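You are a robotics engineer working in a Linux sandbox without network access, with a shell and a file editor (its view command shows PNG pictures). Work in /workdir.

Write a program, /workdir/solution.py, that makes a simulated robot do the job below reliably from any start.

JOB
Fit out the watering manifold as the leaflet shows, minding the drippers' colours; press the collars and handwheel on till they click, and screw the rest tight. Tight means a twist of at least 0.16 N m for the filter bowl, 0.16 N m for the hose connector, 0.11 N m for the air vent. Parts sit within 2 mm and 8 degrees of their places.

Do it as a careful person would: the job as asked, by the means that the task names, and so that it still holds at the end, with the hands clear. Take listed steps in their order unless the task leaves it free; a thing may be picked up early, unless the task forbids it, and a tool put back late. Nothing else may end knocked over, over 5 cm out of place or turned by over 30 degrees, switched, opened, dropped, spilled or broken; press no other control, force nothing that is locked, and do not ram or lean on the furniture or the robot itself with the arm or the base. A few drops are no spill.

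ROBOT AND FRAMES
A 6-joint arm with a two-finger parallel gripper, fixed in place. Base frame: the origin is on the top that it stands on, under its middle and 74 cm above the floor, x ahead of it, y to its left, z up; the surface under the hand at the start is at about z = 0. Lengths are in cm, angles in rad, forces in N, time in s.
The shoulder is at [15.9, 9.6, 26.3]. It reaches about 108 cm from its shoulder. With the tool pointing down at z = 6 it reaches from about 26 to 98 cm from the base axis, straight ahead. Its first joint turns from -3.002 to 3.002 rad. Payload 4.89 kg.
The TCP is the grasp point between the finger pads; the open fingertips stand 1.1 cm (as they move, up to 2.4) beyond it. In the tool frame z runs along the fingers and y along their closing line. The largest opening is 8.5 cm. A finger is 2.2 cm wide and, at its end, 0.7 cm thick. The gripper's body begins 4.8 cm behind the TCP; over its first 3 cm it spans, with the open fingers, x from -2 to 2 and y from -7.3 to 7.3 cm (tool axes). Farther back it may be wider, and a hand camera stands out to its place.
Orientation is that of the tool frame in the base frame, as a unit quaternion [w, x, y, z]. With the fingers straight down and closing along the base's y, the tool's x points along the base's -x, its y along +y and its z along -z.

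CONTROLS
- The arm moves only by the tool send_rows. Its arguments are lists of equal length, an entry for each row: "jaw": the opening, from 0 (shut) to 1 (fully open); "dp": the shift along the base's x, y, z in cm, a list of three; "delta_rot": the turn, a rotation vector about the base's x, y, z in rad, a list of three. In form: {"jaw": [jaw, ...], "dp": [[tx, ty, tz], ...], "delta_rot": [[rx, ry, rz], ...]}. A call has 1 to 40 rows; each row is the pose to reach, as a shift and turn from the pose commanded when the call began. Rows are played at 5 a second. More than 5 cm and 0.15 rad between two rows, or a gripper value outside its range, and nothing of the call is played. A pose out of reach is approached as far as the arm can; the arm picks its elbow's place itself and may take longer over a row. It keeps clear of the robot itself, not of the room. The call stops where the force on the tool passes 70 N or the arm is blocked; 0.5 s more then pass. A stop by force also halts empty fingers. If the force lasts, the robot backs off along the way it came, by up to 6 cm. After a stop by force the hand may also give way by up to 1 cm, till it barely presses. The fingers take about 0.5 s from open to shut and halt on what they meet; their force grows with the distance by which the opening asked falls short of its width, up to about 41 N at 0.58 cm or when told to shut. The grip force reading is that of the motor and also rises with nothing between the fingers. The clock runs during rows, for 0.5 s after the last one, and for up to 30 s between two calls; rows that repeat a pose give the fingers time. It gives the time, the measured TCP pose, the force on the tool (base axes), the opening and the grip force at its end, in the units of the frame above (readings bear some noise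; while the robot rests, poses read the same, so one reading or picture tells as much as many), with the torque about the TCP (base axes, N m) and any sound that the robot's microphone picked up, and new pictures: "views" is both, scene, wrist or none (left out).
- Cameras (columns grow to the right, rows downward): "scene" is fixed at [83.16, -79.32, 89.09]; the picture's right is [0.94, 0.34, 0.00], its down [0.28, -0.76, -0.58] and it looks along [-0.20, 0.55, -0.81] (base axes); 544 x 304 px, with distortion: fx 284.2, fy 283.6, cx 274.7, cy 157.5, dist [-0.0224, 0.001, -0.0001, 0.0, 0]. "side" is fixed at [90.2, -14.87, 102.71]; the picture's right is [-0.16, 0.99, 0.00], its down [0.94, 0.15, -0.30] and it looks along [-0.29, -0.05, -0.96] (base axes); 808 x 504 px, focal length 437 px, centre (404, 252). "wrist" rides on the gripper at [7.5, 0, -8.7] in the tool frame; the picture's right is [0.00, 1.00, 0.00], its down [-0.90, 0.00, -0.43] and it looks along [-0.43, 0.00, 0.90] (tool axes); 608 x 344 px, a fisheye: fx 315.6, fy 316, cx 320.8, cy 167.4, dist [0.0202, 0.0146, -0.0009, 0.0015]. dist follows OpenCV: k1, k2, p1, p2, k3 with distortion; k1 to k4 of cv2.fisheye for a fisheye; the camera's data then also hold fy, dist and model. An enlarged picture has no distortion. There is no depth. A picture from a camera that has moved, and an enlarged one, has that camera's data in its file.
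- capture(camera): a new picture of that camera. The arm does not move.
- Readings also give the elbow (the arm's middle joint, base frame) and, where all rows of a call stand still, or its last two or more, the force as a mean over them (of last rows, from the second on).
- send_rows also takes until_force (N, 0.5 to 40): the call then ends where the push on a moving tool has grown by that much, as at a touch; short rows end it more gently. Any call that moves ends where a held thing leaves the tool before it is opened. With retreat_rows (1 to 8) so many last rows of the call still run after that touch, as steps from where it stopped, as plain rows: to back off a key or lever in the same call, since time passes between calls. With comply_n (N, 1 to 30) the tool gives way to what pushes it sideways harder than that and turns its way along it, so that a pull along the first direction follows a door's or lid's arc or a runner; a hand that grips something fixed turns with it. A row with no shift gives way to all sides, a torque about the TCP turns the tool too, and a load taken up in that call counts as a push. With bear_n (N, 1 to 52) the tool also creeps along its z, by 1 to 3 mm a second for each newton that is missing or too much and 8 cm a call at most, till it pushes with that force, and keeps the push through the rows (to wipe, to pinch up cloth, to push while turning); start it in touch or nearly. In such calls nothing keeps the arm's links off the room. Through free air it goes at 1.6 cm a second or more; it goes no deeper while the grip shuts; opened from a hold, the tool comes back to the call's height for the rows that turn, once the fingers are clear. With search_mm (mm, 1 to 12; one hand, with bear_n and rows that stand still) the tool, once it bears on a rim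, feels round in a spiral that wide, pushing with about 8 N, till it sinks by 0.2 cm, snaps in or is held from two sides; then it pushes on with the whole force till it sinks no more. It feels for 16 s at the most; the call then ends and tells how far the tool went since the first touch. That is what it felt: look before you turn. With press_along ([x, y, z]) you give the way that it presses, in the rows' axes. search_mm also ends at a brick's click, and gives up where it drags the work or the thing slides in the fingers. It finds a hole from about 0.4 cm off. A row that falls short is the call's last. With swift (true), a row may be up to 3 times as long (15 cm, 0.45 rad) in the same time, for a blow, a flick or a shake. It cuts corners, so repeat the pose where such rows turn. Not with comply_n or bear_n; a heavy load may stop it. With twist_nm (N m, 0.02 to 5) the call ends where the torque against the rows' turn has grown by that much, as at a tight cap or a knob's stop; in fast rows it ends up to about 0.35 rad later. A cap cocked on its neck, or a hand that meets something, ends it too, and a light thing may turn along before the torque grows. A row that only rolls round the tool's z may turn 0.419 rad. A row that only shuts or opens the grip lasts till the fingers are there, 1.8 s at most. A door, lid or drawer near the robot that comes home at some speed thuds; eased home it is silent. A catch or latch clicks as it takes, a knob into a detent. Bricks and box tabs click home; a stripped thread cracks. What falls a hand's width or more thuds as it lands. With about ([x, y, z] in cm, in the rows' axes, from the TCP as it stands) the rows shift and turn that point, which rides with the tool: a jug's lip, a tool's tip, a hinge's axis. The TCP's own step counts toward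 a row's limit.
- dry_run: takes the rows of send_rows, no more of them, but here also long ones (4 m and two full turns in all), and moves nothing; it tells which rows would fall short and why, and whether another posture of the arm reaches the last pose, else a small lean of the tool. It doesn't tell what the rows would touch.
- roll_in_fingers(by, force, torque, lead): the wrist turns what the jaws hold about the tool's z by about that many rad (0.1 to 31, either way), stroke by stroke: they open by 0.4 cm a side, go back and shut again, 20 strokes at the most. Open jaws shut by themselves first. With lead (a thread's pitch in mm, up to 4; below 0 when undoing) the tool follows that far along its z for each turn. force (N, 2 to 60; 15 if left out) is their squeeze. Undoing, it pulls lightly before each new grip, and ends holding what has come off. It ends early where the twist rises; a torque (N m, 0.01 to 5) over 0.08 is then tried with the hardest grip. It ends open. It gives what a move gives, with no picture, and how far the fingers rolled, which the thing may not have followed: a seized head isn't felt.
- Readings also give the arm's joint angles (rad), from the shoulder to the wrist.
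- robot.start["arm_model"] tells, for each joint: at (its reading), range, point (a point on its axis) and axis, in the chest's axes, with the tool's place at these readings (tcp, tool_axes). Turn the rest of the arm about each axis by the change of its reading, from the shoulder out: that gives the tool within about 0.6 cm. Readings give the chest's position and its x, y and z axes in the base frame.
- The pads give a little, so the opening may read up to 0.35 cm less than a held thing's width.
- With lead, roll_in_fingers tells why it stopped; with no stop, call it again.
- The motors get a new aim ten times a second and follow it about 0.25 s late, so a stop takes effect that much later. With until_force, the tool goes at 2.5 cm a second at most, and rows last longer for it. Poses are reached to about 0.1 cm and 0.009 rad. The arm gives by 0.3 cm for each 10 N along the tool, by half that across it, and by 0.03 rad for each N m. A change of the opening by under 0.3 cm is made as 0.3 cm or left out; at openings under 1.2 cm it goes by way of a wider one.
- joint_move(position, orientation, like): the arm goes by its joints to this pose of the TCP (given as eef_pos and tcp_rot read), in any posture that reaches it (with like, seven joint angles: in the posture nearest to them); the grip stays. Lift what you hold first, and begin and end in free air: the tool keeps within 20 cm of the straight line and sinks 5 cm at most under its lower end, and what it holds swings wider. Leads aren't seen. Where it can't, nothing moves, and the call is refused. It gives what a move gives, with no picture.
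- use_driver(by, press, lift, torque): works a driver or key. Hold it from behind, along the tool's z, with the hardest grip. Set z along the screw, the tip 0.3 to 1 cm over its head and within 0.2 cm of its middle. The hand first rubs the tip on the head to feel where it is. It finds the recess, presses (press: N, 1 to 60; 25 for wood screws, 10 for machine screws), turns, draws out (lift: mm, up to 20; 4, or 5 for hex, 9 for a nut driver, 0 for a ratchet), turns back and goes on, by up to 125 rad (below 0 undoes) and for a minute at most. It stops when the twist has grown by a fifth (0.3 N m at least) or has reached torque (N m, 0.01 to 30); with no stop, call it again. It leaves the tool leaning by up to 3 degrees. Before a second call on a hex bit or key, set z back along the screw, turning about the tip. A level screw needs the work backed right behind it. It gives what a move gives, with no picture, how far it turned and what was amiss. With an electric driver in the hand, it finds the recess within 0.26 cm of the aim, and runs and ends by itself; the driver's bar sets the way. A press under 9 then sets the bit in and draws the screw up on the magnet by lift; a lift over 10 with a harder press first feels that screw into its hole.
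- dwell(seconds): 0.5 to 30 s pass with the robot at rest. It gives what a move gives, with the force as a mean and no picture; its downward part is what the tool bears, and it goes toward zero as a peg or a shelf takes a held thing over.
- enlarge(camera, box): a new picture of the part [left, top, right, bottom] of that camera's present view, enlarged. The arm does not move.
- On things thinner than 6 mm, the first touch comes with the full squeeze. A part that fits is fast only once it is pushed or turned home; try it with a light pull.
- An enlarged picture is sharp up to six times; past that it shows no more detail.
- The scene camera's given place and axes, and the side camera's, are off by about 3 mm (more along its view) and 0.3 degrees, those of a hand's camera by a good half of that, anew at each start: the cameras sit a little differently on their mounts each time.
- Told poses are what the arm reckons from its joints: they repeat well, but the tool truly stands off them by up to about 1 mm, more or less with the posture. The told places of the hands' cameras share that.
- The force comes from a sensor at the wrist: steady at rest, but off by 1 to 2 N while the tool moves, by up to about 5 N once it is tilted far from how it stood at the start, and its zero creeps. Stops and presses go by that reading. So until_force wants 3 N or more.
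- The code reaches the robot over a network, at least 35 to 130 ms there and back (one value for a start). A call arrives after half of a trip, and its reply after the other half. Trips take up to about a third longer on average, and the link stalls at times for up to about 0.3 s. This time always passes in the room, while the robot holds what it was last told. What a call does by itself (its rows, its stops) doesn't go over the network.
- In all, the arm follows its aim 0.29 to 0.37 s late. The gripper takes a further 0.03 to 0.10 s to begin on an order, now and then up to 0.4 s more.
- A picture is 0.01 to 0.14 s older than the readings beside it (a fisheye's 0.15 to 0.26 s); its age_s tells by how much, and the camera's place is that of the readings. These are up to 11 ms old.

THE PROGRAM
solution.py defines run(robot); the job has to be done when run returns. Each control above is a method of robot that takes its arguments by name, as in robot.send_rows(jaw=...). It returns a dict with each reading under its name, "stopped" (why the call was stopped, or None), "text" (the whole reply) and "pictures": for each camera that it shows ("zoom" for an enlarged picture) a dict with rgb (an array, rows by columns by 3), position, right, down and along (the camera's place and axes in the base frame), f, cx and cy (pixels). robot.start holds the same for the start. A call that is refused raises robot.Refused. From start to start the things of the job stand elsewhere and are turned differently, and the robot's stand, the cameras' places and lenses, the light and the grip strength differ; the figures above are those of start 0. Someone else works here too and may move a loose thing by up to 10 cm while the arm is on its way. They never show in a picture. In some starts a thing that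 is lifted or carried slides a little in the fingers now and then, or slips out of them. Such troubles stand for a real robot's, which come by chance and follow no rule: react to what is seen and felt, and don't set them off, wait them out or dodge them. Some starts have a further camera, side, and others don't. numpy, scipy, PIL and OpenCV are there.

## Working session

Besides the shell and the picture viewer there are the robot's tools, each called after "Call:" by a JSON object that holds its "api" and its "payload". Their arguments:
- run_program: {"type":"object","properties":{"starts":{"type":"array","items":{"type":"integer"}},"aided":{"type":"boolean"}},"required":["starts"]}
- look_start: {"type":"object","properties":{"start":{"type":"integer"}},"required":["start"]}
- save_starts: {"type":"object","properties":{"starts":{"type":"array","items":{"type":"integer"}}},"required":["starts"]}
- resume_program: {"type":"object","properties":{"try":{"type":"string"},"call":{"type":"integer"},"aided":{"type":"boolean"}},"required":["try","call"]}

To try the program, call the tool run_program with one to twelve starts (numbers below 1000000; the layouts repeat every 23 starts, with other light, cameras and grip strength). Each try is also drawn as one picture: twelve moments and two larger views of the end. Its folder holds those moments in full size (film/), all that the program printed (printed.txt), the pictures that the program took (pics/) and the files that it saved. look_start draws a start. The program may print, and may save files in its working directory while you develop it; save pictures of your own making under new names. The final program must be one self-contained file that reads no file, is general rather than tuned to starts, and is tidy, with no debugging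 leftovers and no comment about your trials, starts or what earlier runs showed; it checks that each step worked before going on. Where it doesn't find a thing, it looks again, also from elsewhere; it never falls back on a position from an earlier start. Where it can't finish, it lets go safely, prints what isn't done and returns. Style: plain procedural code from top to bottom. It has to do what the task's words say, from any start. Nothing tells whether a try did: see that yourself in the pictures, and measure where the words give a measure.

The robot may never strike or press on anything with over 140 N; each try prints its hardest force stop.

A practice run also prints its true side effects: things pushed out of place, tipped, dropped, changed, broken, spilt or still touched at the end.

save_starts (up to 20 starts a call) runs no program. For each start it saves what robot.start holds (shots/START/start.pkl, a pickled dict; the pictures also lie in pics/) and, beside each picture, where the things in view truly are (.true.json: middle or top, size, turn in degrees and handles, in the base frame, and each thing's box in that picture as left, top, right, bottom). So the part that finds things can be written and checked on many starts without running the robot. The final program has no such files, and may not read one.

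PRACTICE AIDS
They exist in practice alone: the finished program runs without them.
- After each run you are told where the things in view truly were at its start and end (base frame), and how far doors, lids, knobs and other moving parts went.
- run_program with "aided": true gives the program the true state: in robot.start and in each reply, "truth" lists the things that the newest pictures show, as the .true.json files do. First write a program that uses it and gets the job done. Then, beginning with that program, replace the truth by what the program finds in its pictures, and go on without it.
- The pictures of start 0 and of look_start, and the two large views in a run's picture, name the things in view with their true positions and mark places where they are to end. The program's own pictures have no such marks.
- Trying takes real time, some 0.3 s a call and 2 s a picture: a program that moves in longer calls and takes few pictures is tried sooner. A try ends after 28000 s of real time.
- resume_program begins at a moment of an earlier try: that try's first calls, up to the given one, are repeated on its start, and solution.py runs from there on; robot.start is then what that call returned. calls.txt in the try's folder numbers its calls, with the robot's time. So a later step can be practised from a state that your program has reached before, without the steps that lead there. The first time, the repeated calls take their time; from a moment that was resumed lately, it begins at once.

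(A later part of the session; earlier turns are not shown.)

```bash
cd /workdir && cat src/d_arm.py
```

```text
# ---------------------------------------------------------------------------------------------
# The arm's kinematics and the room that it needs

def turns(axis, angles):
    cross, angles = np.cross(LEVEL, axis), np.asarray(angles, float)[..., None, None]
    return LEVEL + np.sin(angles) * cross + (1 - np.cos(angles)) * cross @ cross


def spun(rotations, vectors):
    return (rotations @ np.asarray(vectors, float)[..., None])[..., 0]


def hand_rotations(headings, tilts):
    """The hand pointing down with its camera looking along the heading, then tilted that way."""
    return turns(UP, headings) @ turns([0, -1, 0], tilts) @ np.diag([-1.0, 1, -1])


def heading_grid(tilts, count=24):
    """All pairs of these tilts and of evenly spread headings."""
    return (a.ravel() for a in np.meshgrid(np.linspace(-np.pi, np.pi, count, endpoint=False), tilts))


def link_poses(joints):
    """How each link has moved from its place at zero, and last the hand's pose."""
    rotation, origin, poses = LEVEL, np.zeros(3), []
    for k, (axis, point) in enumerate(zip(JOINT_AXES, JOINT_POINTS)):
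        step = turns(axis, joints[..., k])
        origin = origin + spun(rotation, point - step @ point)
        rotation = rotation @ step
        poses.append((rotation, origin))
    return poses + [(rotation @ TOOL_AT_ZERO[0], origin + rotation @ TOOL_AT_ZERO[1])]


def joints_for(rotations, points, wrist):
    """Joint angles for poses of the hand, NaN where out of reach. wrist is 1, or -1 for the flipped
    posture that reaches closer to the base."""
    centre = points - 24.2 * rotations[..., 2] - JOINT_POINTS[0]
    with np.errstate(invalid='ignore', divide='ignore'):
        base = np.arctan2(centre[..., 1], centre[..., 0]) - np.arcsin(13.4 / np.hypot(centre[..., 0], centre[..., 1]))
        centre, rotations = spun(turns(UP, -base), centre), turns(UP, -base) @ rotations
        swing = wrist * np.arccos(rotations[..., 1, 2])
        pitch = np.arctan2(-rotations[..., 0, 2], -rotations[..., 2, 2]) + np.pi * (wrist < 0)
        out, high = centre[..., 0] - 10 * np.cos(pitch), centre[..., 2] + 10 * np.sin(pitch)
        elbow = np.arccos((out ** 2 + high ** 2 - 42.5 ** 2 - 39.2 ** 2) / (2 * 42.5 * 39.2))
        shoulder = np.arctan2(out, high) - np.arctan2(39.2 * np.sin(elbow), 42.5 + 39.2 * np.cos(elbow))
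        rest = turns([1, 0, 0], swing) @ turns([0, -1, 0], pitch) @ rotations @ TOOL_AT_ZERO[0].T
        joints = np.stack([wrap(base), shoulder, elbow, shoulder + elbow - pitch, swing,
                           np.arctan2(rest[..., 0, 2], rest[..., 0, 0])], -1)
    within = ((joints > JOINT_LIMITS[0]) & (joints < JOINT_LIMITS[1])).all(-1, keepdims=True)
    return np.where(within, joints, np.nan)


def beads(start, end, radius, count):
    """A row of balls, each as x, y, z and radius."""
    return np.c_[np.linspace(start, end, count), np.full(count, radius)]


def hand_balls(gap):
    """Balls that enclose the fingers, the gripper's body and the camera, in the tool frame."""
    inner, tip = gap / 2, tip_length(gap)
    finger = [beads((-1.1, inner + y, tip - z), (1.1, inner + y, tip - z), 0, 3)
              for y, z in ((0, 0), (.7, 0), (.75, 2), (0, 3.8))]
    finger += [beads((0, inner + .65, tip - 1.6), (0, inner + .9, tip - 3.4), .75, 2),
               beads((-.7, inner + 2.1, tip - 5), (.7, inner + 2.1, tip - 5), 1.3, 2),
               beads((0, 4.6 + gap / 9, -8.2), (0, 2, -7), 2.3, 2)]
    finger = np.vstack(finger)
    return np.vstack([finger, finger * [1, -1, 1, 1], beads((0, 0, -11), (0, 0, -19), 4.6, 3),
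                      beads((-4.3, -1, -10.5), (-4.3, 1, -10.5), 2.3, 2), beads((7.9, 0, -10.4), (5, 0, -12), 3, 2)])


def part_balls(shape, pose):
    height, radius = height_of(shape), radius_of(shape)
    ends = to_world(pose, [(0, 0, min(radius, height) / 2), (0, 0, height - min(radius, height) / 2)])
    return beads(*ends, 1.12 * radius, 3)


def block(pose, low, high, radius=0.0):
    """An obstacle: a box in this frame, widened in x and y by a radius."""
    low, high = np.array(low, float), np.array(high, float)
    return pose[0], to_world(pose, (low + high) / 2), (high - low) / 2, radius


def pillar(pose, radius, height):
    return block(pose, (0, 0, 0), (0, 0, height), radius)


def envelope(shape):
    """A few cylinders, as radius and height, that together enclose a solid."""
    steps = []
    for r, z in SHAPES[shape][0][::-1]:
        if steps and r < steps[-1][0] + 0.22:
            steps[-1][0] = max(steps[-1][0], r)
        else:
            steps.append([r, z])
    return steps


def distances(points, blocks):
    """How far each point is from the nearest of these obstacles."""
    nearest = np.full(points.shape[:-1], np.inf)
    for rotation, middle, half, radius in blocks:
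        out = np.abs((points - middle) @ rotation) - half
        side = np.linalg.norm(np.maximum(out[..., :2], 0), axis=-1) + np.minimum(out[..., :2].max(-1), 0) - radius
        nearest = np.minimum(nearest, np.where((side > 0) & (out[..., 2] > 0), np.hypot(side, out[..., 2]),
                                               np.maximum(side, out[..., 2])))
    return nearest


def large_obstacles(job):
    """The robot's own stand and the leaflet, each with some room to spare."""
    base = standing((0, 0))
    blocks = [block(base, (-12, -21.5, 7), (15.5, 13.5, 11.2), 0.5), pillar(standing((0, -2)), 11.5, 8),
              pillar(standing((6, 0)), 8.5, 34), pillar(standing((-8.5, -16.7)), 3.5, 120)]
    if job.leaflet is not None:
        sheet = compose(job.leaflet, (turn([-LEAFLET[2], 0, 0]), LEAFLET[3] * UP))
        blocks.append(block(sheet, (-LEAFLET[0], 0, -1), (LEAFLET[0], 18, LEAFLET[1] + 0.5), 0.5))
    return blocks


def obstacles(job, but=None):
    """Everything that is known to stand on the table, but for one loose part."""
    blocks = large_obstacles(job) + [pillar(standing(xy), RACK[2], RACK[1]) for xy in job.rack]
    solids = [(part.shape, part.pose) for part in job.loose if part is not but]
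    blocks += [pillar(pose, radius_of(shape), height_of(shape)) for shape, pose in solids]
    if job.manifold is not None:
        blocks.append(block(job.manifold, (-BOARD[0], -BOARD[1], 0), BOARD))
        blocks += [block(job.manifold, (x - 0.4, y - 1.7, 0), (x + 0.4, y + 1.7, 2.4)) for x, y in CLIPS]
        blocks += [pillar(pose, *step) for shape, pose in manifold_solids(job) for step in envelope(shape)]
    return blocks


def clearance(joints, balls, blocks):
    """The least distance from the arm and the hand's balls to the obstacles and to the upper arm."""
    links = link_poses(joints)

    def placed(link, group):
        return group[:, :3] @ np.swapaxes(links[link][0], -1, -2) + links[link][1][..., None, :]
    groups = [(6, balls), (2, beads((6, 1, 68.8), (6, 15.8, 68.8), 6, 4)), (2, beads((6, .7, 74), (6, .7, 104), 5, 6)),
              (3, beads((6, -1.3, 108), (6, 12.7, 108), 5, 4)), (4, beads((5, 13.4, 108), (17, 13.4, 108), 5, 3)),
              (4, beads((16, 11.4, 108), (16, 15.4, 108), 5, 2))]
    points = np.concatenate([placed(*group) for group in groups], -2)
    radii = np.concatenate([group[:, 3] for _, group in groups])
    room = np.minimum(distances(points, blocks), points[..., 2]) - radii
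    upper = np.vstack([beads((6, 13.8, 26.3), (6, 13.8, 68.8), 7.2, 9), beads((6, 4, 26.3), (6, 15.8, 26.3), 7.8, 3)])
    apart = np.linalg.norm(points[..., None, :] - placed(1, upper)[..., None, :, :], axis=-1) - upper[:, 3]
    inner = np.arange(len(radii)) < len(balls)
    return np.minimum(room.min(-1), (apart.min(-1) - radii)[..., inner].min(-1))


def carried_balls(job):
    balls = hand_balls(job.gap)
    return balls if job.held is None else np.vstack([balls, part_balls(job.held.shape, job.held.pose)])


def ranked(job, rotations, stops, costs, balls, blocks, margin, wrists=(1, -1)):
    """The best of many ways to hold the hand: each is a rotation and a few points that it must reach.
    Gives the index of each and its joint angles at the first point. wrists are the preferred postures."""
    options = []
    for wrist in (1, -1):
        joints = joints_for(np.repeat(rotations[:, None], stops.shape[1], 1), stops, wrist)
        index = np.flatnonzero(np.isfinite(joints).all((1, 2)) & np.isfinite(costs))
        index = index[clearance(joints[index, -1], balls, blocks) > margin]
        room = clearance(joints[index], balls, blocks).min(1)
        first = joints[index, 0]
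        total = (costs[index] + 0.12 * np.abs(first - job.joints).sum(1) + 2.5 * (wrist * job.joints[4] < 0)
                 + 6 * (wrist not in wrists) + 1.5 * np.maximum(margin + 0.8 - room, 0))
        options += [(c, k, q) for c, k, q, r in zip(total, index, first, room) if r > margin]
    return [option[1:] for option in sorted(options, key=lambda option: option[0])]


def between(start, end, step=0.06):
    return np.linspace(start, end, 2 + int(np.abs(end - start).max() / step))


def rise(joints, height):
    """The joint angles along a straight lift of the hand."""
    rotation, point = link_poses(joints)[-1]
    lifts = np.linspace(0, height, 1 + int(np.ceil(height / 1.5)))
    path = joints_for(np.tile(rotation, (len(lifts), 1, 1)), point + lifts[:, None] * UP, np.sign(joints[4]))
    path[0] = joints
    return path


def stations(joints, heights, radii):
    """Joint angles with the hand upright above the table, with the base turned about as in joints."""
    found = []
    for swivel in (0, -0.4, 0.4, -0.9, 0.9):
        for height in heights:
            for radius in radii:
                point = JOINT_POINTS[0] * [1, 1, 0] + yawed(joints[0] + swivel) @ [radius, 13.4, height]
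                station = joints_for(hand_rotations(joints[0] + swivel + np.pi / 2, 0), point, np.sign(joints[4]))
                found.append(np.r_[station[:5], joints[5]])
    return [station for station in found if np.isfinite(station).all()]


def route(start, goal, balls, blocks):
    """A free path of joint angles: up, across and down again, by way of a station if need be."""
    def ends(joints):
        least = min(clearance(joints, balls, blocks) - 0.15, 1.0)
        paths = [rise(joints, height) for height in (0, 2, 4, 7, 10, 14, 19, 25)]
        paths = [path for path in paths if np.isfinite(path).all()]
        rooms = [clearance(path, balls, blocks) for path in paths]
        return [(path, room[-1]) for path, room in zip(paths, rooms) if room.min() > least]

    def free(a, b, margin):
        return clearance(between(a, b, 0.03), balls, blocks).min() > margin
    ups, downs = ends(start), ends(goal)
    for margin in (2.0, 0.6):
        tops, feet = ([path for path, room in paths if room > margin] for paths in (ups, downs))
        for up, down in sorted(((a, b) for a in tops for b in feet), key=lambda p: len(p[0]) + len(p[1])):
            if free(up[-1], down[-1], margin):
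                return np.vstack([up, between(up[-1], down[-1]), down[::-1]])
        for via in [s for q in (start, goal, (start + goal) / 2) for s in stations(q, (22, 36), (32, 48))]:
            up = next((path for path in tops if free(path[-1], via, margin)), None)
            down = up is not None and next((path for path in feet if free(via, path[-1], margin)), False)
            if down is not False:
                return np.vstack([up, between(up[-1], via), between(via, down[-1]), down[::-1]])
    return None


# ---------------------------------------------------------------------------------------------
# Moving

def note(job, reply):
    """Keep the readings of a reply."""
    quaternion = unit(np.array(reply['tcp_rot'], float))
    cross = np.cross(LEVEL, quaternion[1:])
    job.hand = (LEVEL + 2 * quaternion[0] * cross + 2 * cross @ cross, np.array(reply['eef_pos'], float))
    job.joints = np.delete(reply['joint angles'], 2)
    job.gap, job.squeeze = reply['finger_gap'], reply['gripper_force']
    job.heard += str(reply.get('heard') or '')
    if reply.get('heard'): log('      heard', reply['heard'], reply['time_s'])  #dbg
    if reply.get('stopped') and 'by as much as' not in reply['stopped'] and 'twist at' not in reply['stopped']: log('      stopped', reply['stopped'], reply['time_s'], job.hand[1])  #dbg
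    job.force = np.array(reply.get('mean force') or reply['wrist_force'], float)
    return reply


def send(job, shifts, rotations=None, **options):
    """Play rows of shifts and turns from the present pose, with the opening last asked."""
    rotations = np.zeros((len(shifts), 3)) if rotations is None else rotations
    return note(job, job.robot.send_rows(jaw=[job.opening / FULL_OPENING] * len(shifts),
                                         dp=np.asarray(shifts, float).tolist(),
                                         delta_rot=np.asarray(rotations, float).tolist(), **options))


def shift(job, by, step=2.0, rest=1, **options):
    """Move the hand in a straight line, by at most step in each row, and rest there for some rows."""
    count = max(1, int(np.ceil(np.linalg.norm(by) / step)))
    return send(job, np.minimum(np.arange(1, count + rest + 1) / count, 1)[:, None] * by, **options)


def set_opening(job, opening):
    job.opening = min(opening, FULL_OPENING)
    return shift(job, np.zeros(3), rest=2)


def settle(job, pose, tolerance=0.03):
    """Bring the hand to a pose that is close by, and correct it until it is there."""
    for _ in range(5):
        by, rotation = pose[1] - job.hand[1], turn_vector(pose[0] @ job.hand[0].T)
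        if np.linalg.norm(by) < tolerance and np.linalg.norm(rotation) < 0.2 * tolerance:
            return
        count = int(max(np.linalg.norm(by) / 2, np.linalg.norm(rotation) / 0.1)) + 1
        shares = np.minimum(np.arange(1, count + 2) / count, 1)[:, None]
        if send(job, shares * by, shares * rotation)['stopped']:
            break
    if np.linalg.norm(pose[1] - job.hand[1]) > tolerance + 0.2:
        raise Setback('the hand does not get to its place')


def rows_along(path):
    """The hand's poses along a path of joint angles, as far apart as a row may be."""
    rotations, points = link_poses(np.vstack([between(a, b, 0.008) for a, b in zip(path, path[1:])]))[-1]
    cosines = (np.einsum('nij,nij->n', rotations[1:], rotations[:-1]) - 1) / 2
    lengths = np.maximum(np.linalg.norm(np.diff(points, axis=0), axis=1) / 3.6, np.arccos(np.minimum(cosines, 1)) / 0.125)
    covered = np.r_[0, np.cumsum(lengths)]
    marks = np.linspace(0, covered[-1], 2 + int(covered[-1]))[1:]
    return [(rotations[k], points[k]) for k in np.searchsorted(covered, marks - 1e-9)]


def turns_from_hand(job, poses):
    """The turns from the hand's present pose to these poses, as rotation vectors without jumps."""
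    vectors = [np.zeros(3)]
    for rotation, _ in poses:
        vector = turn_vector(rotation @ job.hand[0].T)
        vectors.append(min(vector, vector - 2 * np.pi * unit(vector), key=lambda v: np.linalg.norm(v - vectors[-1])))
    return np.array(vectors[1:])


def in_reach(job, poses):
    """Whether the robot itself finds that it can pass through these poses."""
    poses = [poses[k] for k in np.unique(np.linspace(0, len(poses) - 1, 40).round().astype(int))]
    try:
        reply = job.robot.dry_run(jaw=[job.opening / FULL_OPENING] * len(poses),
                                  dp=[(point - job.hand[1]).tolist() for _, point in poses],
                                  delta_rot=turns_from_hand(job, poses).tolist())
    except job.robot.Refused as refusal:
        log('dry refused', refusal)  #dbg
        return False
    if 'fall short' in reply['text']: log('dry', job.joints, poses[-1][1], len(poses), reply['text'][-330:])  #dbg
    return 'fall short' not in reply['text']


def is_holding(job):
    return job.gap > 0.5 and job.squeeze > 1.5


def check_hold(job):
    if job.held is not None and not is_holding(job):
        part, job.held = job.held, None
        job.lost = job.hand[1] * [1, 1, 0]
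        raise Setback(f'the {part.kind} has left the fingers')


def follow(job, poses):
    poses = poses + poses[-1:]
    while poses:
        rotations = turns_from_hand(job, poses[:40])
        count = np.argmax(np.r_[np.linalg.norm(rotations, axis=1) > 2.8, True])
        reply = send(job, [point - job.hand[1] for _, point in poses[:count]], rotations[:count])
        check_hold(job)
        if reply['stopped'] or np.linalg.norm(job.hand[1] - poses[count - 1][1]) > 1.2:
            raise Setback(f"the arm has stopped on its way: {reply['stopped']}")
        poses = poses[count:]


def travel(job, goal, onward=()):
    """Go to these joint angles along a free path, if there is one and if the poses that are to follow
    are in reach too. Tells whether the arm went."""
    if goal[4] * job.joints[4] < 0:
        flip_wrist(job)
    path = route(job.joints, goal, carried_balls(job), obstacles(job))
    if path is None or not in_reach(job, rows_along(path) + list(onward)):
        return False
    follow(job, rows_along(path))
    return True


def flip_wrist(job):
    """Change between the two postures of the wrist, high above the table."""
    balls, blocks, wrist = carried_balls(job), obstacles(job), np.sign(job.joints[4])
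    for start in stations(job.joints * [1, 1, 1, 1, 1, 0], (25, 22), (30, 36)):
        rotation, point = link_poses(start)[-1]
        end = np.r_[joints_for(hand_rotations(start[0] + np.pi / 2, 0), point, -wrist)[:5], 0]
        shares = np.linspace(0, 1, 41)[:, None]
        path = start + shares * (end - start) - 0.25 * np.sin(np.pi * shares) * [0, 1, 0, 0, 0, 0]
        if not np.isfinite(end).all() or clearance(path, balls, blocks).min() < 2 or not travel(job, start):
            continue
        for joints in (path[k] for k in (6, 12, 20, 28, 34, 40) if abs(path[k, 4]) > 0.2):
            rotation, point = link_poses(joints)[-1]
            half = turn_vector(rotation) / 2
            quaternion = np.r_[np.cos(np.linalg.norm(half)), np.sin(np.linalg.norm(half)) * unit(half)]
            note(job, job.robot.joint_move(position=point.tolist(), orientation=quaternion.tolist(),
                                           like=np.insert(joints, 2, 0).tolist()))
            check_hold(job)
        if job.joints[4] * wrist < 0:
            return
    raise Setback('the wrist cannot change its posture')


def go_best(job, rotations, stops, costs, balls, blocks, margin, wrists=(1, -1)):
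    """Travel to the first point of the best way that proves feasible. Gives its index, or None."""
    for index, joints in ranked(job, rotations, stops, costs, balls, blocks, margin, wrists)[:25]:
        if travel(job, joints, [(rotations[index], point) for point in stops[index, 1:]]):
            return index
    return None


# ---------------------------------------------------------------------------------------------
# Looking

def look(job):
    """A new view of the hand's camera."""
    reply = job.robot.capture(camera='wrist')
    view = make_view(reply['pictures']['wrist'], job.hand, job.gap)
    remount(view, job.mount)
    return view


def look_closely(job, view, point, radius):
    """An enlarged view of what lies within a radius of this point."""
    half = np.clip(radius * pixels_per_cm(view, point), 50, 165)
    middle = np.clip(project(view, point), half, np.array(view.size) - half)
    reply = job.robot.enlarge(camera='wrist', box=np.r_[middle - half, middle + half].astype(int).tolist())
    close = make_view(reply['pictures']['zoom'], job.hand, job.gap)
    remount(close, job.mount)
    close.wood = view.wood
    return close


def look_at(job, point, distance, heading=None, tilt=0.0, wrists=(1, -1)):
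    """Take the camera to where it sees this point from that far, with this heading and tilt if it can."""
    headings, tilts = heading_grid((0, 0.25, -0.25, 0.5, -0.5, 0.75, -0.75))
    rotations = hand_rotations(headings, tilts)
    eyes = point - distance * rotations @ unit(np.array([-0.36, 0, 1]))
    costs = 2.5 * np.abs(tilts - tilt) + (0 if heading is None else 1.5 * np.abs(wrap(headings - heading)))
    sight = np.linspace(eyes, np.tile(point, (len(eyes), 1)), 20)[:-2]
    costs += 5 * (distances(sight, large_obstacles(job)).min(0) < 0.5)
    stops = (eyes - rotations @ CAMERA_AT)[:, None]
    balls = np.vstack([carried_balls(job), hand_balls(FULL_OPENING)])
    if go_best(job, rotations, stops, costs, balls, obstacles(job), 2, wrists) is None:
        raise Setback('the camera cannot get to its place')
    if job.held is None and job.opening < FULL_OPENING:
        set_opening(job, FULL_OPENING)
    return look(job)
```

```bash
cd /workdir && sed -n 1,360p src/e_job.py
```

```text
# ---------------------------------------------------------------------------------------------
# Getting to know the table

def yaw_of(pose):
    return np.arctan2(pose[0][1, 0], pose[0][0, 0])


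def find_manifold(job):
    """Find the manifold and the leaflet behind it, from the fixed cameras and then from above."""
    views = [make_view(picture) for name, picture in job.robot.start['pictures'].items() if name != 'wrist']
    found = [spot_manifold(view, (45, 0), 60) + (view,) for view in views]
    pose, quality, view = max(found, key=lambda f: f[1])
    guesses = [pose[1]] * (quality > 0.3) + [(60 * np.cos(a), 60 * np.sin(a), 0) for a in (0, -0.6, 0.6, -1.2, 1.2)]
    for k, guess in enumerate(guesses):
        heading = yaw_of(pose) + np.pi / 2 if k == 0 and quality > 0.3 else np.arctan2(guess[1], guess[0])
        view = look_at(job, guess + 6 * yawed(heading)[:, 0], 50, heading, wrists=(1,))
        seen, fitness = spot_manifold(view, guess, 30)
        if fitness > 0.35:
            job.manifold = seen
            job.leaflet, fitness = spot_leaflet(view, seen)
            log('found', seen[1], yaw_of(seen), job.leaflet[1], fitness)  #dbg
            return
    raise Setback('the manifold is nowhere to be seen')


def calibrate_camera(job):
    """Measure the manifold from all sides, which also tells how the camera sits on the hand."""
    views, yaw = [], yaw_of(job.manifold)
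    for x, side in ((-4, 0.1), (-3, 1.1), (3, 2.0), (4, 3.0)):
        views.append(look_at(job, to_world(job.manifold, (x, 0, 4)), 24, yaw + side))
    job.manifold, change = calibrate(views, fit_manifold(views[1], job.manifold)[0], manifold_model())
    job.mount = job.mount + change
    log('calibrated', job.manifold[1], yaw_of(job.manifold), job.mount)  #dbg


def missing(job, kind):
    return sum(part.kind == kind for part in job.loose) < job.wanted[kind]


def forget(job, point, reach):
    job.loose = [part for part in job.loose if np.linalg.norm(middle_of(part.shape, part.pose) - point) > reach]


def remember(job, part):
    forget(job, middle_of(part.shape, part.pose), 1.8)
    job.loose.append(part)


def standing_parts(job, view, kinds, middle, span):
    """What looks like upright parts of these kinds, beside the manifold; the best first."""
    hidden = large_obstacles(job) + [block(job.manifold, (-BOARD[0], -BOARD[1], 0), BOARD[:2] + (3.4,))]
    hidden += [pillar(pose, radius_of(shape), height_of(shape)) for shape, pose in manifold_solids(job)]
    return sorted((part for kind in kinds for part in spot(view, kind, middle, span, hidden)), key=lambda p: -p.merit)


def is_new(job, part):
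    return all(np.linalg.norm((middle_of(p.shape, p.pose) - part.pose[1])[:2]) > 2 for p in job.loose)


def take_stock(job, close, middle):
    """Add the upright parts that a close view shows to the list. Tells whether there were new ones."""
    count = len(job.loose)
    for part in standing_parts(job, close, [kind for kind in KINDS if job.wanted[kind]], middle, 14):
        if part.merit > SURE and is_new(job, part):
            remember(job, part)
            (job.rack if part.shape == 'dripper' else job.spots).append(part.pose[1] * [1, 1, 0])
    return len(job.loose) > count


def scan(job, view, middle):
    """Look closely wherever a view hints at an upright part that is still missing."""
    hints = standing_parts(job, view, [kind for kind in KINDS if missing(job, kind)], middle, 36)
    for _ in range(5):
        hints = [hint for hint in hints if hint.merit > 0.42 and missing(job, hint.kind) and is_new(job, hint)]
        if not hints:
            return
        places = np.array([middle_of(hint.shape, hint.pose) for hint in hints])
        near = places[np.linalg.norm(places - places[0], axis=1) < 12]
        middle = places[0] + np.clip(near.mean(0) - places[0], -4, 4)
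        take_stock(job, look_closely(job, view, middle, 10), middle)
        hints = [hint for hint, place in zip(hints, places) if np.linalg.norm(place - middle) > 7]


def examine(job, kind, point):
    """Look at a place from three sides. Gives the part of this kind that lies there, or None."""
    heading = yaw_of(job.hand) + np.pi
    views = [look_closely(job, look_at(job, point, 25, heading + 2.1 * k, 0.25), point, 7) for k in range(3)]
    part = locate(job, views, kind, point)
    log('  examined', kind, middle_of(part.shape, part.pose), 'lean', round(lean_of(part.pose), 2), round(part.merit, 2), to_local(job.manifold, middle_of(part.shape, part.pose)))  #dbg
    return part if part.merit > 0.5 else None


def scan_for_fallen(job, view, middle, kind):
    """Look closely wherever a part that has fallen may lie in a view: at its colour, and between the pipes."""
    shape, image = KINDS[kind][0], likeness(view, kind).copy()
    for other, pose in manifold_solids(job) + [(part.shape, part.pose) for part in job.loose]:
        cv2.fillConvexPoly(image, cv2.convexHull(project(view, to_world(pose, 1.1 * skin(other))).astype(np.int32)), 0)
    places = colour_patches(view, image, shape, middle, 26, 1.4, large_obstacles(job))[:12]
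    places = sorted(places, key=lambda place: np.linalg.norm(place - middle))[:5]
    nooks = to_world(job.manifold, [STEPS[len(job.fitted)][1] + (4,)] + [(x, 0.3, 2) for x in (-9.5, -4, 1.5, 7)])
    places += [nook for nook in nooks[in_sight(view, nooks)] if np.linalg.norm(nook - middle) < 18]
    hints = []
    for place in places:
        hints.append(locate(job, [look_closely(job, view, place, 7)], kind, place))
        log('  suspect', place, round(hints[-1].merit, 2))  #dbg
        if hints[-1].merit > 0.8:
            break
    for hint in sorted(hints, key=lambda p: -p.merit)[:2]:
        part = examine(job, kind, middle_of(shape, hint.pose)) if hint.merit > 0.5 else None
        if part is not None:
            return remember(job, part)


def survey(job, kind=None):
    """Look the table over, from ever more places, until all the parts are known, or all of one kind."""
    around = [(26, 0), (-30, 2), (-30, -10), (-36, 16), (28, 14), (26, -14), (0, -14), (0, 4), (-45, 0), (42, 0)]
    places = list(to_world(job.manifold, [xy + (0,) for xy in around]))
    if job.lost is not None:
        places = [job.lost] * 2 + sorted(places, key=lambda place: np.linalg.norm(place - job.lost))
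    for k, point in enumerate(places):
        if not any(missing(job, other) for other in KINDS if kind in (None, other)):
            break
        try:
            view = look_at(job, point, 40, yaw_of(job.hand) if k == 1 and job.lost is not None else None)
            scan(job, view, point)
            if kind is not None and missing(job, kind):
                scan_for_fallen(job, view, point, kind)
        except Setback as setback:
            log('survey', point, setback)  #dbg
            continue
    job.lost = None


# ---------------------------------------------------------------------------------------------
# Taking a part

def upright_grip(shape):
    """The pose of a part in the hand when it is held as it should be."""
    height, depth, width = GRIPS[shape]
    return np.diag([-1.0, 1, -1]), UP * (tip_length(width) - depth + height)


def most_tilt(shape):
    """How far the hand can be tilted while it holds a part upright on the table."""
    return 1.35 if height_of(shape) >= 5 else 1.0


def slanting_grasps(part, floor):
    """Ways to take a part in any attitude with the fingers above this floor: the hand's rotations, its
    TCP's places, and what each way costs.

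    For each rotation the pads are laid where they hold the longest stretch of the part, and so that
    they will not reach below its foot once it is upright."""
    shape, axis, height = part.shape, part.pose[0][:, 2], height_of(part.shape)
    headings, tilts = heading_grid([t for t in 0.16 * np.arange(-8, 9) if abs(t) < most_tilt(shape)], 72)
    rotations = hand_rotations(headings + np.arctan2(axis[1], axis[0]), tilts)
    ax, ay, az = (axis @ rotations).T[..., None]
    crooked, slant = np.abs(ay) > 0.2, np.arccos(np.clip(-az, -1, 1))
    level, aside, depth = (a.ravel() for a in np.meshgrid(np.linspace(0.1, 0.9, 9) * height, np.linspace(-0.75, 0.75, 7),
                                                          (0.2, 0.3, 0.4, 0.55, 0.8, 1.2)))
    lowest = part.pose[1][2] + level * axis[2] - 1.1 * np.abs(np.sin(tilts))[:, None] \
        - aside * rotations[:, 2, :1] + depth * rotations[:, 2, 2:]
    ends = [level - aside * ax + side * 1.1 * np.abs(ax) + (depth - back) * az for side in (-1, 1) for back in (0, 3)]
    zs, profile = np.linspace(0, height, 21), np.array(SHAPES[shape][0])
    radii = np.interp(zs, profile[:, 1] + 1e-6 * np.arange(len(profile)), profile[:, 0])
    widest = (radii * (zs >= np.min(ends, 0)[..., None] - 0.1) * (zs <= np.max(ends, 0)[..., None] + 0.1)).max(-1)
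    along = zs - level[:, None]
    on_pad = (np.abs(aside[:, None] + along * ax[..., None]) < 0.96) & (along * az[..., None] < depth[:, None] - 0.14)
    hold = np.where(crooked, 1.2 * on_pad.mean(-1), (on_pad & (radii > widest[..., None] - 0.1)).sum(-1) * height / 20)
    merits = (np.minimum(hold, 1.2) + 0.1 * widest - 0.15 * np.abs(aside) - 0.1 * np.abs(depth - 0.6)
              - 0.06 * np.abs(level - np.where(crooked, height / 2, GRIPS[shape][0])))
    rightable = ~crooked & (slant < most_tilt(shape) - 0.03)
    merits[(lowest < floor + 0.2) | (hold < 0.3) | (rightable & (np.min(ends, 0) < 0.2 + (shape == 'dripper')))] = -np.inf
    best = merits.argmax(1)
    across = ay[:, 0] * (height / 2 - level[best])
    points = part.pose[1] + level[best, None] * axis - spun(rotations, np.c_[aside[best], -across, 2.35 - depth[best]])
    costs = 3 * np.maximum(slant[:, 0], np.abs(tilts)) + 6 * np.abs(ay[:, 0]) + 2 * (1.4 - merits.max(1)) + 8 * ~rightable[:, 0]
    return rotations, points, np.where(crooked[:, 0], 40 + 3 * np.abs(tilts) - 5 * merits.max(1), costs)


def rolled_grasps(part):
    """Ways to take a tall upright part by its top with the hand both tilted and rolled, which gets it
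    past things at the end of its reach: rotations, places and costs."""
    tilted = hand_rotations(*heading_grid(np.outer((1, -1), np.linspace(0.35, 0.75, 5)).ravel(), 72))
    rotations = np.vstack([tilted @ yawed(roll) for roll in (0.6, 1.0, -0.6, -1.0)])
    skew = rotations[:, 2, 1]
    points = part.pose[1] + (height_of(part.shape) - 1.9) * UP - spun(rotations, np.c_[0 * skew, 0.6 * skew, 0.8 + 0 * skew])
    return rotations, points, 5 * np.abs(skew)


def grasps(part):
    """Groups of ways to take a part, the better first: the opening, and the hand's rotations, its places
    on the way in, and the costs."""
    shape, width = part.shape, 2 * radius_of(part.shape)
    backs = np.array([[STAND_OFF], [3], [1.2], [0]])
    if lean_of(part.pose) < 0.1:
        for count, spare in ((24, 1.8), (72, 1.1)):
            rotations, points = upright_ways(upright_grip(shape), part.pose[1] + backs * UP, 0, count)
            yield GRIPS[shape][2] + spare, (rotations, points, np.zeros(count))
    ways = [slanting_grasps(part, floor) for floor in (0, BOARD[2], RACK[1] + 0.2)]
    rotations, points, costs = (np.concatenate(column) for column in zip(*ways))
    stops = points[:, None] - backs * rotations[:, None, :, 2]
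    for low, high, opening in ((-1, 8, width + 1.4), (-1, 8, width + 0.7), (8, 25, width + 1.2), (8, 25, width + 0.4),
                               (25, 50, size_of(shape) + 1.0), (25, 50, size_of(shape) + 0.2)):
        chosen = (costs >= low) & (costs < high)
        if opening <= FULL_OPENING:
            yield opening, (rotations[chosen], stops[chosen], costs[chosen])
    if lean_of(part.pose) < 0.1 and height_of(shape) >= 5:
        rotations, points, costs = rolled_grasps(part)
        yield width + 2.3, (rotations, points[:, None] - backs * rotations[:, None, :, 2], costs)


def approach(job, part, wrists):
    """Bring the open hand to a part. Gives the pose in which to take it, or None if there is no way."""
    for opening, (rotations, stops, costs) in grasps(part):
        if opening < job.opening - 0.5:
            set_opening(job, opening)
        index = go_best(job, rotations, stops, costs, hand_balls(opening), obstacles(job, but=part), 0.05, wrists)
        if index is not None:
            set_opening(job, opening)
            log('  approach', round(costs[index], 1), round(opening, 1))  #dbg
            return rotations[index], stops[index, -1]
    return None


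def ways_out(job, part):
    """The shifts that would bring a part, past all else, to where it can be taken."""
    blocks, body = obstacles(job, but=part), to_world(part.pose, skin(part.shape)) + 0.2 * UP
    for way in (length * job.manifold[0] @ yawed(k * np.pi / 4)[:, 0] for length in (2.5, 5, 8) for k in range(8)):
        moved = Record(shape=part.shape, pose=(part.pose[0], part.pose[1] + way))
        if distances(body + np.linspace(0.25 * way, way, 6)[:, None], blocks).min() > -0.15 and \
                any(ranked(job, *ways, hand_balls(opening), blocks, 0.2) for opening, ways in grasps(moved)):
            yield way


def drag(job, part):
    """Draw a part that cannot be taken where it lies into the open, under the shut fingertips."""
    middle, body = middle_of(part.shape, part.pose), to_world(part.pose, skin(part.shape))
    top = np.r_[middle[:2], body[:, 2].max()]
    rotations = np.repeat(hand_rotations(*heading_grid((0, 0.25, -0.25))), 3, 0)
    aside = np.tile([0, -0.7, 0.7], 72)
    points = top - spun(rotations, np.c_[aside, 0 * aside, 0 * aside + tip_length(0)])
    set_opening(job, 0)
    for way in ways_out(job, part):
        stops = points[:, None] + [3 * UP, 0 * UP, way / 2, way]
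        index = go_best(job, rotations, stops, np.abs(aside), hand_balls(0), obstacles(job, but=part), 0.05)
        if index is not None:
            log('  drag', way)  #dbg
            if shift(job, -3.8 * UP, 0.2, until_force=4)['stopped']:
                shift(job, -0.15 * UP)
                shift(job, way, 0.4, until_force=12)
            shift(job, 4 * UP, 1.0)
            forget(job, middle, 1.0)
            job.lost = (middle + way) * [1, 1, 0]
            return
    forget(job, middle, 12)
    job.lost = middle * [1, 1, 0]
    raise Setback(f'there is no free way to the {part.kind}')


def find_again(job, part):
    """Look closely at a part before it is taken. Gives how far it is from where it was thought to be,
    or None where things are not as they were."""
    middle = middle_of(part.shape, part.pose)
    close = look_closely(job, look(job), middle, 10)
    news = take_stock(job, close, middle)
    forget(job, middle, 0.1)
    screens = solids_near(job, middle)
    seen, other = (shifted(close, part.kind, pose, (0.7, 0.7, 0), screens) for pose in (part.pose, flipped(part.shape, part.pose)))
    log('  again', round(seen.merit, 2), round(other.merit, 2), seen.pose[1] - part.pose[1], news)  #dbg
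    if seen.merit < 0.5 or (other.merit > seen.merit and part.shape not in REVERSIBLE and lean_of(part.pose) < 0.1):
        job.lost = middle * [1, 1, 0]
        if max(seen.merit, other.merit) > 0.4 and not news:
            seen = examine(job, part.kind, middle)
            job.loose += [seen] * (seen is not None)
        return None
    remember(job, seen)
    return None if news else seen.pose[1] - part.pose[1]


def grip(job, part, pose):
    """Go down round a part, close the fingers and lift it a little."""
    shape, middle, back = part.shape, middle_of(part.shape, part.pose), STAND_OFF * pose[0][:, 2]
    settle(job, (pose[0], pose[1] - back), 0.06)
    reply = shift(job, pose[1] - job.hand[1], 0.5, until_force=6)
    forget(job, middle, 1.0)
    if reply['stopped'] and np.linalg.norm(pose[1] - job.hand[1]) > 0.3:
        shift(job, pose[1] - back - job.hand[1], 1.0)
        job.lost = middle * [1, 1, 0]
        raise Setback(f'the fingers have met something beside the {part.kind}')
    if not reply['stopped']:
        settle(job, pose, 0.06)
    in_hand, opening = relative(job.hand, part.pose), job.opening
    set_opening(job, SEAL_SQUEEZED if shape == 'filter seal' else 0)
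    log('  gripped', part.kind, part.pose[1], 'gap', job.gap, job.squeeze, job.force, 'tilt', round(np.pi - lean_of(job.hand), 2), 'axis', in_hand[0][:, 2], job.joints[4])  #dbg
    if not is_holding(job):
        set_opening(job, opening)
        shift(job, -back, 1.0)
        job.lost = middle * [1, 1, 0]
        raise Setback(f'the fingers have not closed on the {part.kind}')
    shift(job, 2.2 * UP, 0.8)
    job.held = as_held(job, part, in_hand, opening)
    log('  lifted', job.gap, job.held.pose[1], round(in_hand_tilt(job.held.pose), 2), job.held.square, job.held.tries)  #dbg
    check_hold(job)


def as_held(job, part, in_hand, opening):
    """How a part lies in the fingers once they have closed on it and, as a rule, turned it square to them."""
    shape, axis, attitude = part.shape, in_hand[0][:, 2], job.hand[0]
    square = abs(axis[1]) < 0.21
    if square or (abs(axis[1]) < 0.75 and job.gap < 2 * radius_of(shape)):
        level = to_local(in_hand, (tip_length(job.gap) - 0.8) * UP)[2]
        pivot, axis = to_world(in_hand, level * UP) * [1, 0, 1], unit(axis * [1, 0, 1])
        in_hand = pointing(shape, pivot + (height_of(shape) / 2 - level) * axis, axis)
        attitude = attitude if square or lean_of(part.pose) > 0.1 else hand_rotations(0, in_hand_tilt(in_hand))
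    as_usual = shape == 'dripper' or np.linalg.norm(in_hand[1] - upright_grip(shape)[1]) < 0.25
    good = square and as_usual and (shape == 'filter seal' or abs(job.gap - GRIPS[shape][2] + 0.1) < 0.3)
    return Record(kind=part.kind, shape=shape, pose=in_hand, square=square, attitude=attitude,
                  release=GRIPS[shape][2] + 0.9 if good else opening, tries=0 if good else MOST_TRIES)


def held_pose(job):
    return compose(job.hand, job.held.pose)


def foot_height(job):
    return held_pose(job)[1][2]


def let_go(job):
    """Open the fingers and draw the hand back."""
    held, job.held = job.held, None
    set_opening(job, held.release)
    top = to_world(held.pose, height_of(held.shape) * UP)[2]
    shift(job, -max(tip_length(job.gap) - top + 2.8, 4) * job.hand[0][:, 2], 1.0)


def in_hand_tilt(in_hand):
    """How far the hand has to be tilted for a part that it holds to stand upright."""
    return np.arctan2(-in_hand[0][0, 2], -in_hand[0][2, 2])


def upright_ways(in_hand, feet, yaw, count=24):
    """Ways to hold a part upright with its foot at each of these points: the hand's rotations and places."""
    rotations = hand_rotations(np.linspace(-np.pi, np.pi, count, endpoint=False) + yaw, in_hand_tilt(in_hand))
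    return rotations, np.asarray(feet) - (rotations @ in_hand[1])[:, None]


def can_be_fitted(held):
    """Whether a part is held well enough to be fitted; a thread needs it on the hand's axis."""
    tilt = abs(in_hand_tilt(held.pose))
    if held.shape in TIGHT:
        return held.tries < MOST_TRIES and tilt < 0.06 and abs(held.pose[1][0]) < 0.2
    return held.tries < MOST_TRIES and tilt < (most_tilt(held.shape) if held.shape == 'dripper' else 0.12)


def free_spots(job, shape):
    """Free places, among those where parts have stood, that are easy to reach from all sides; the best first."""
```

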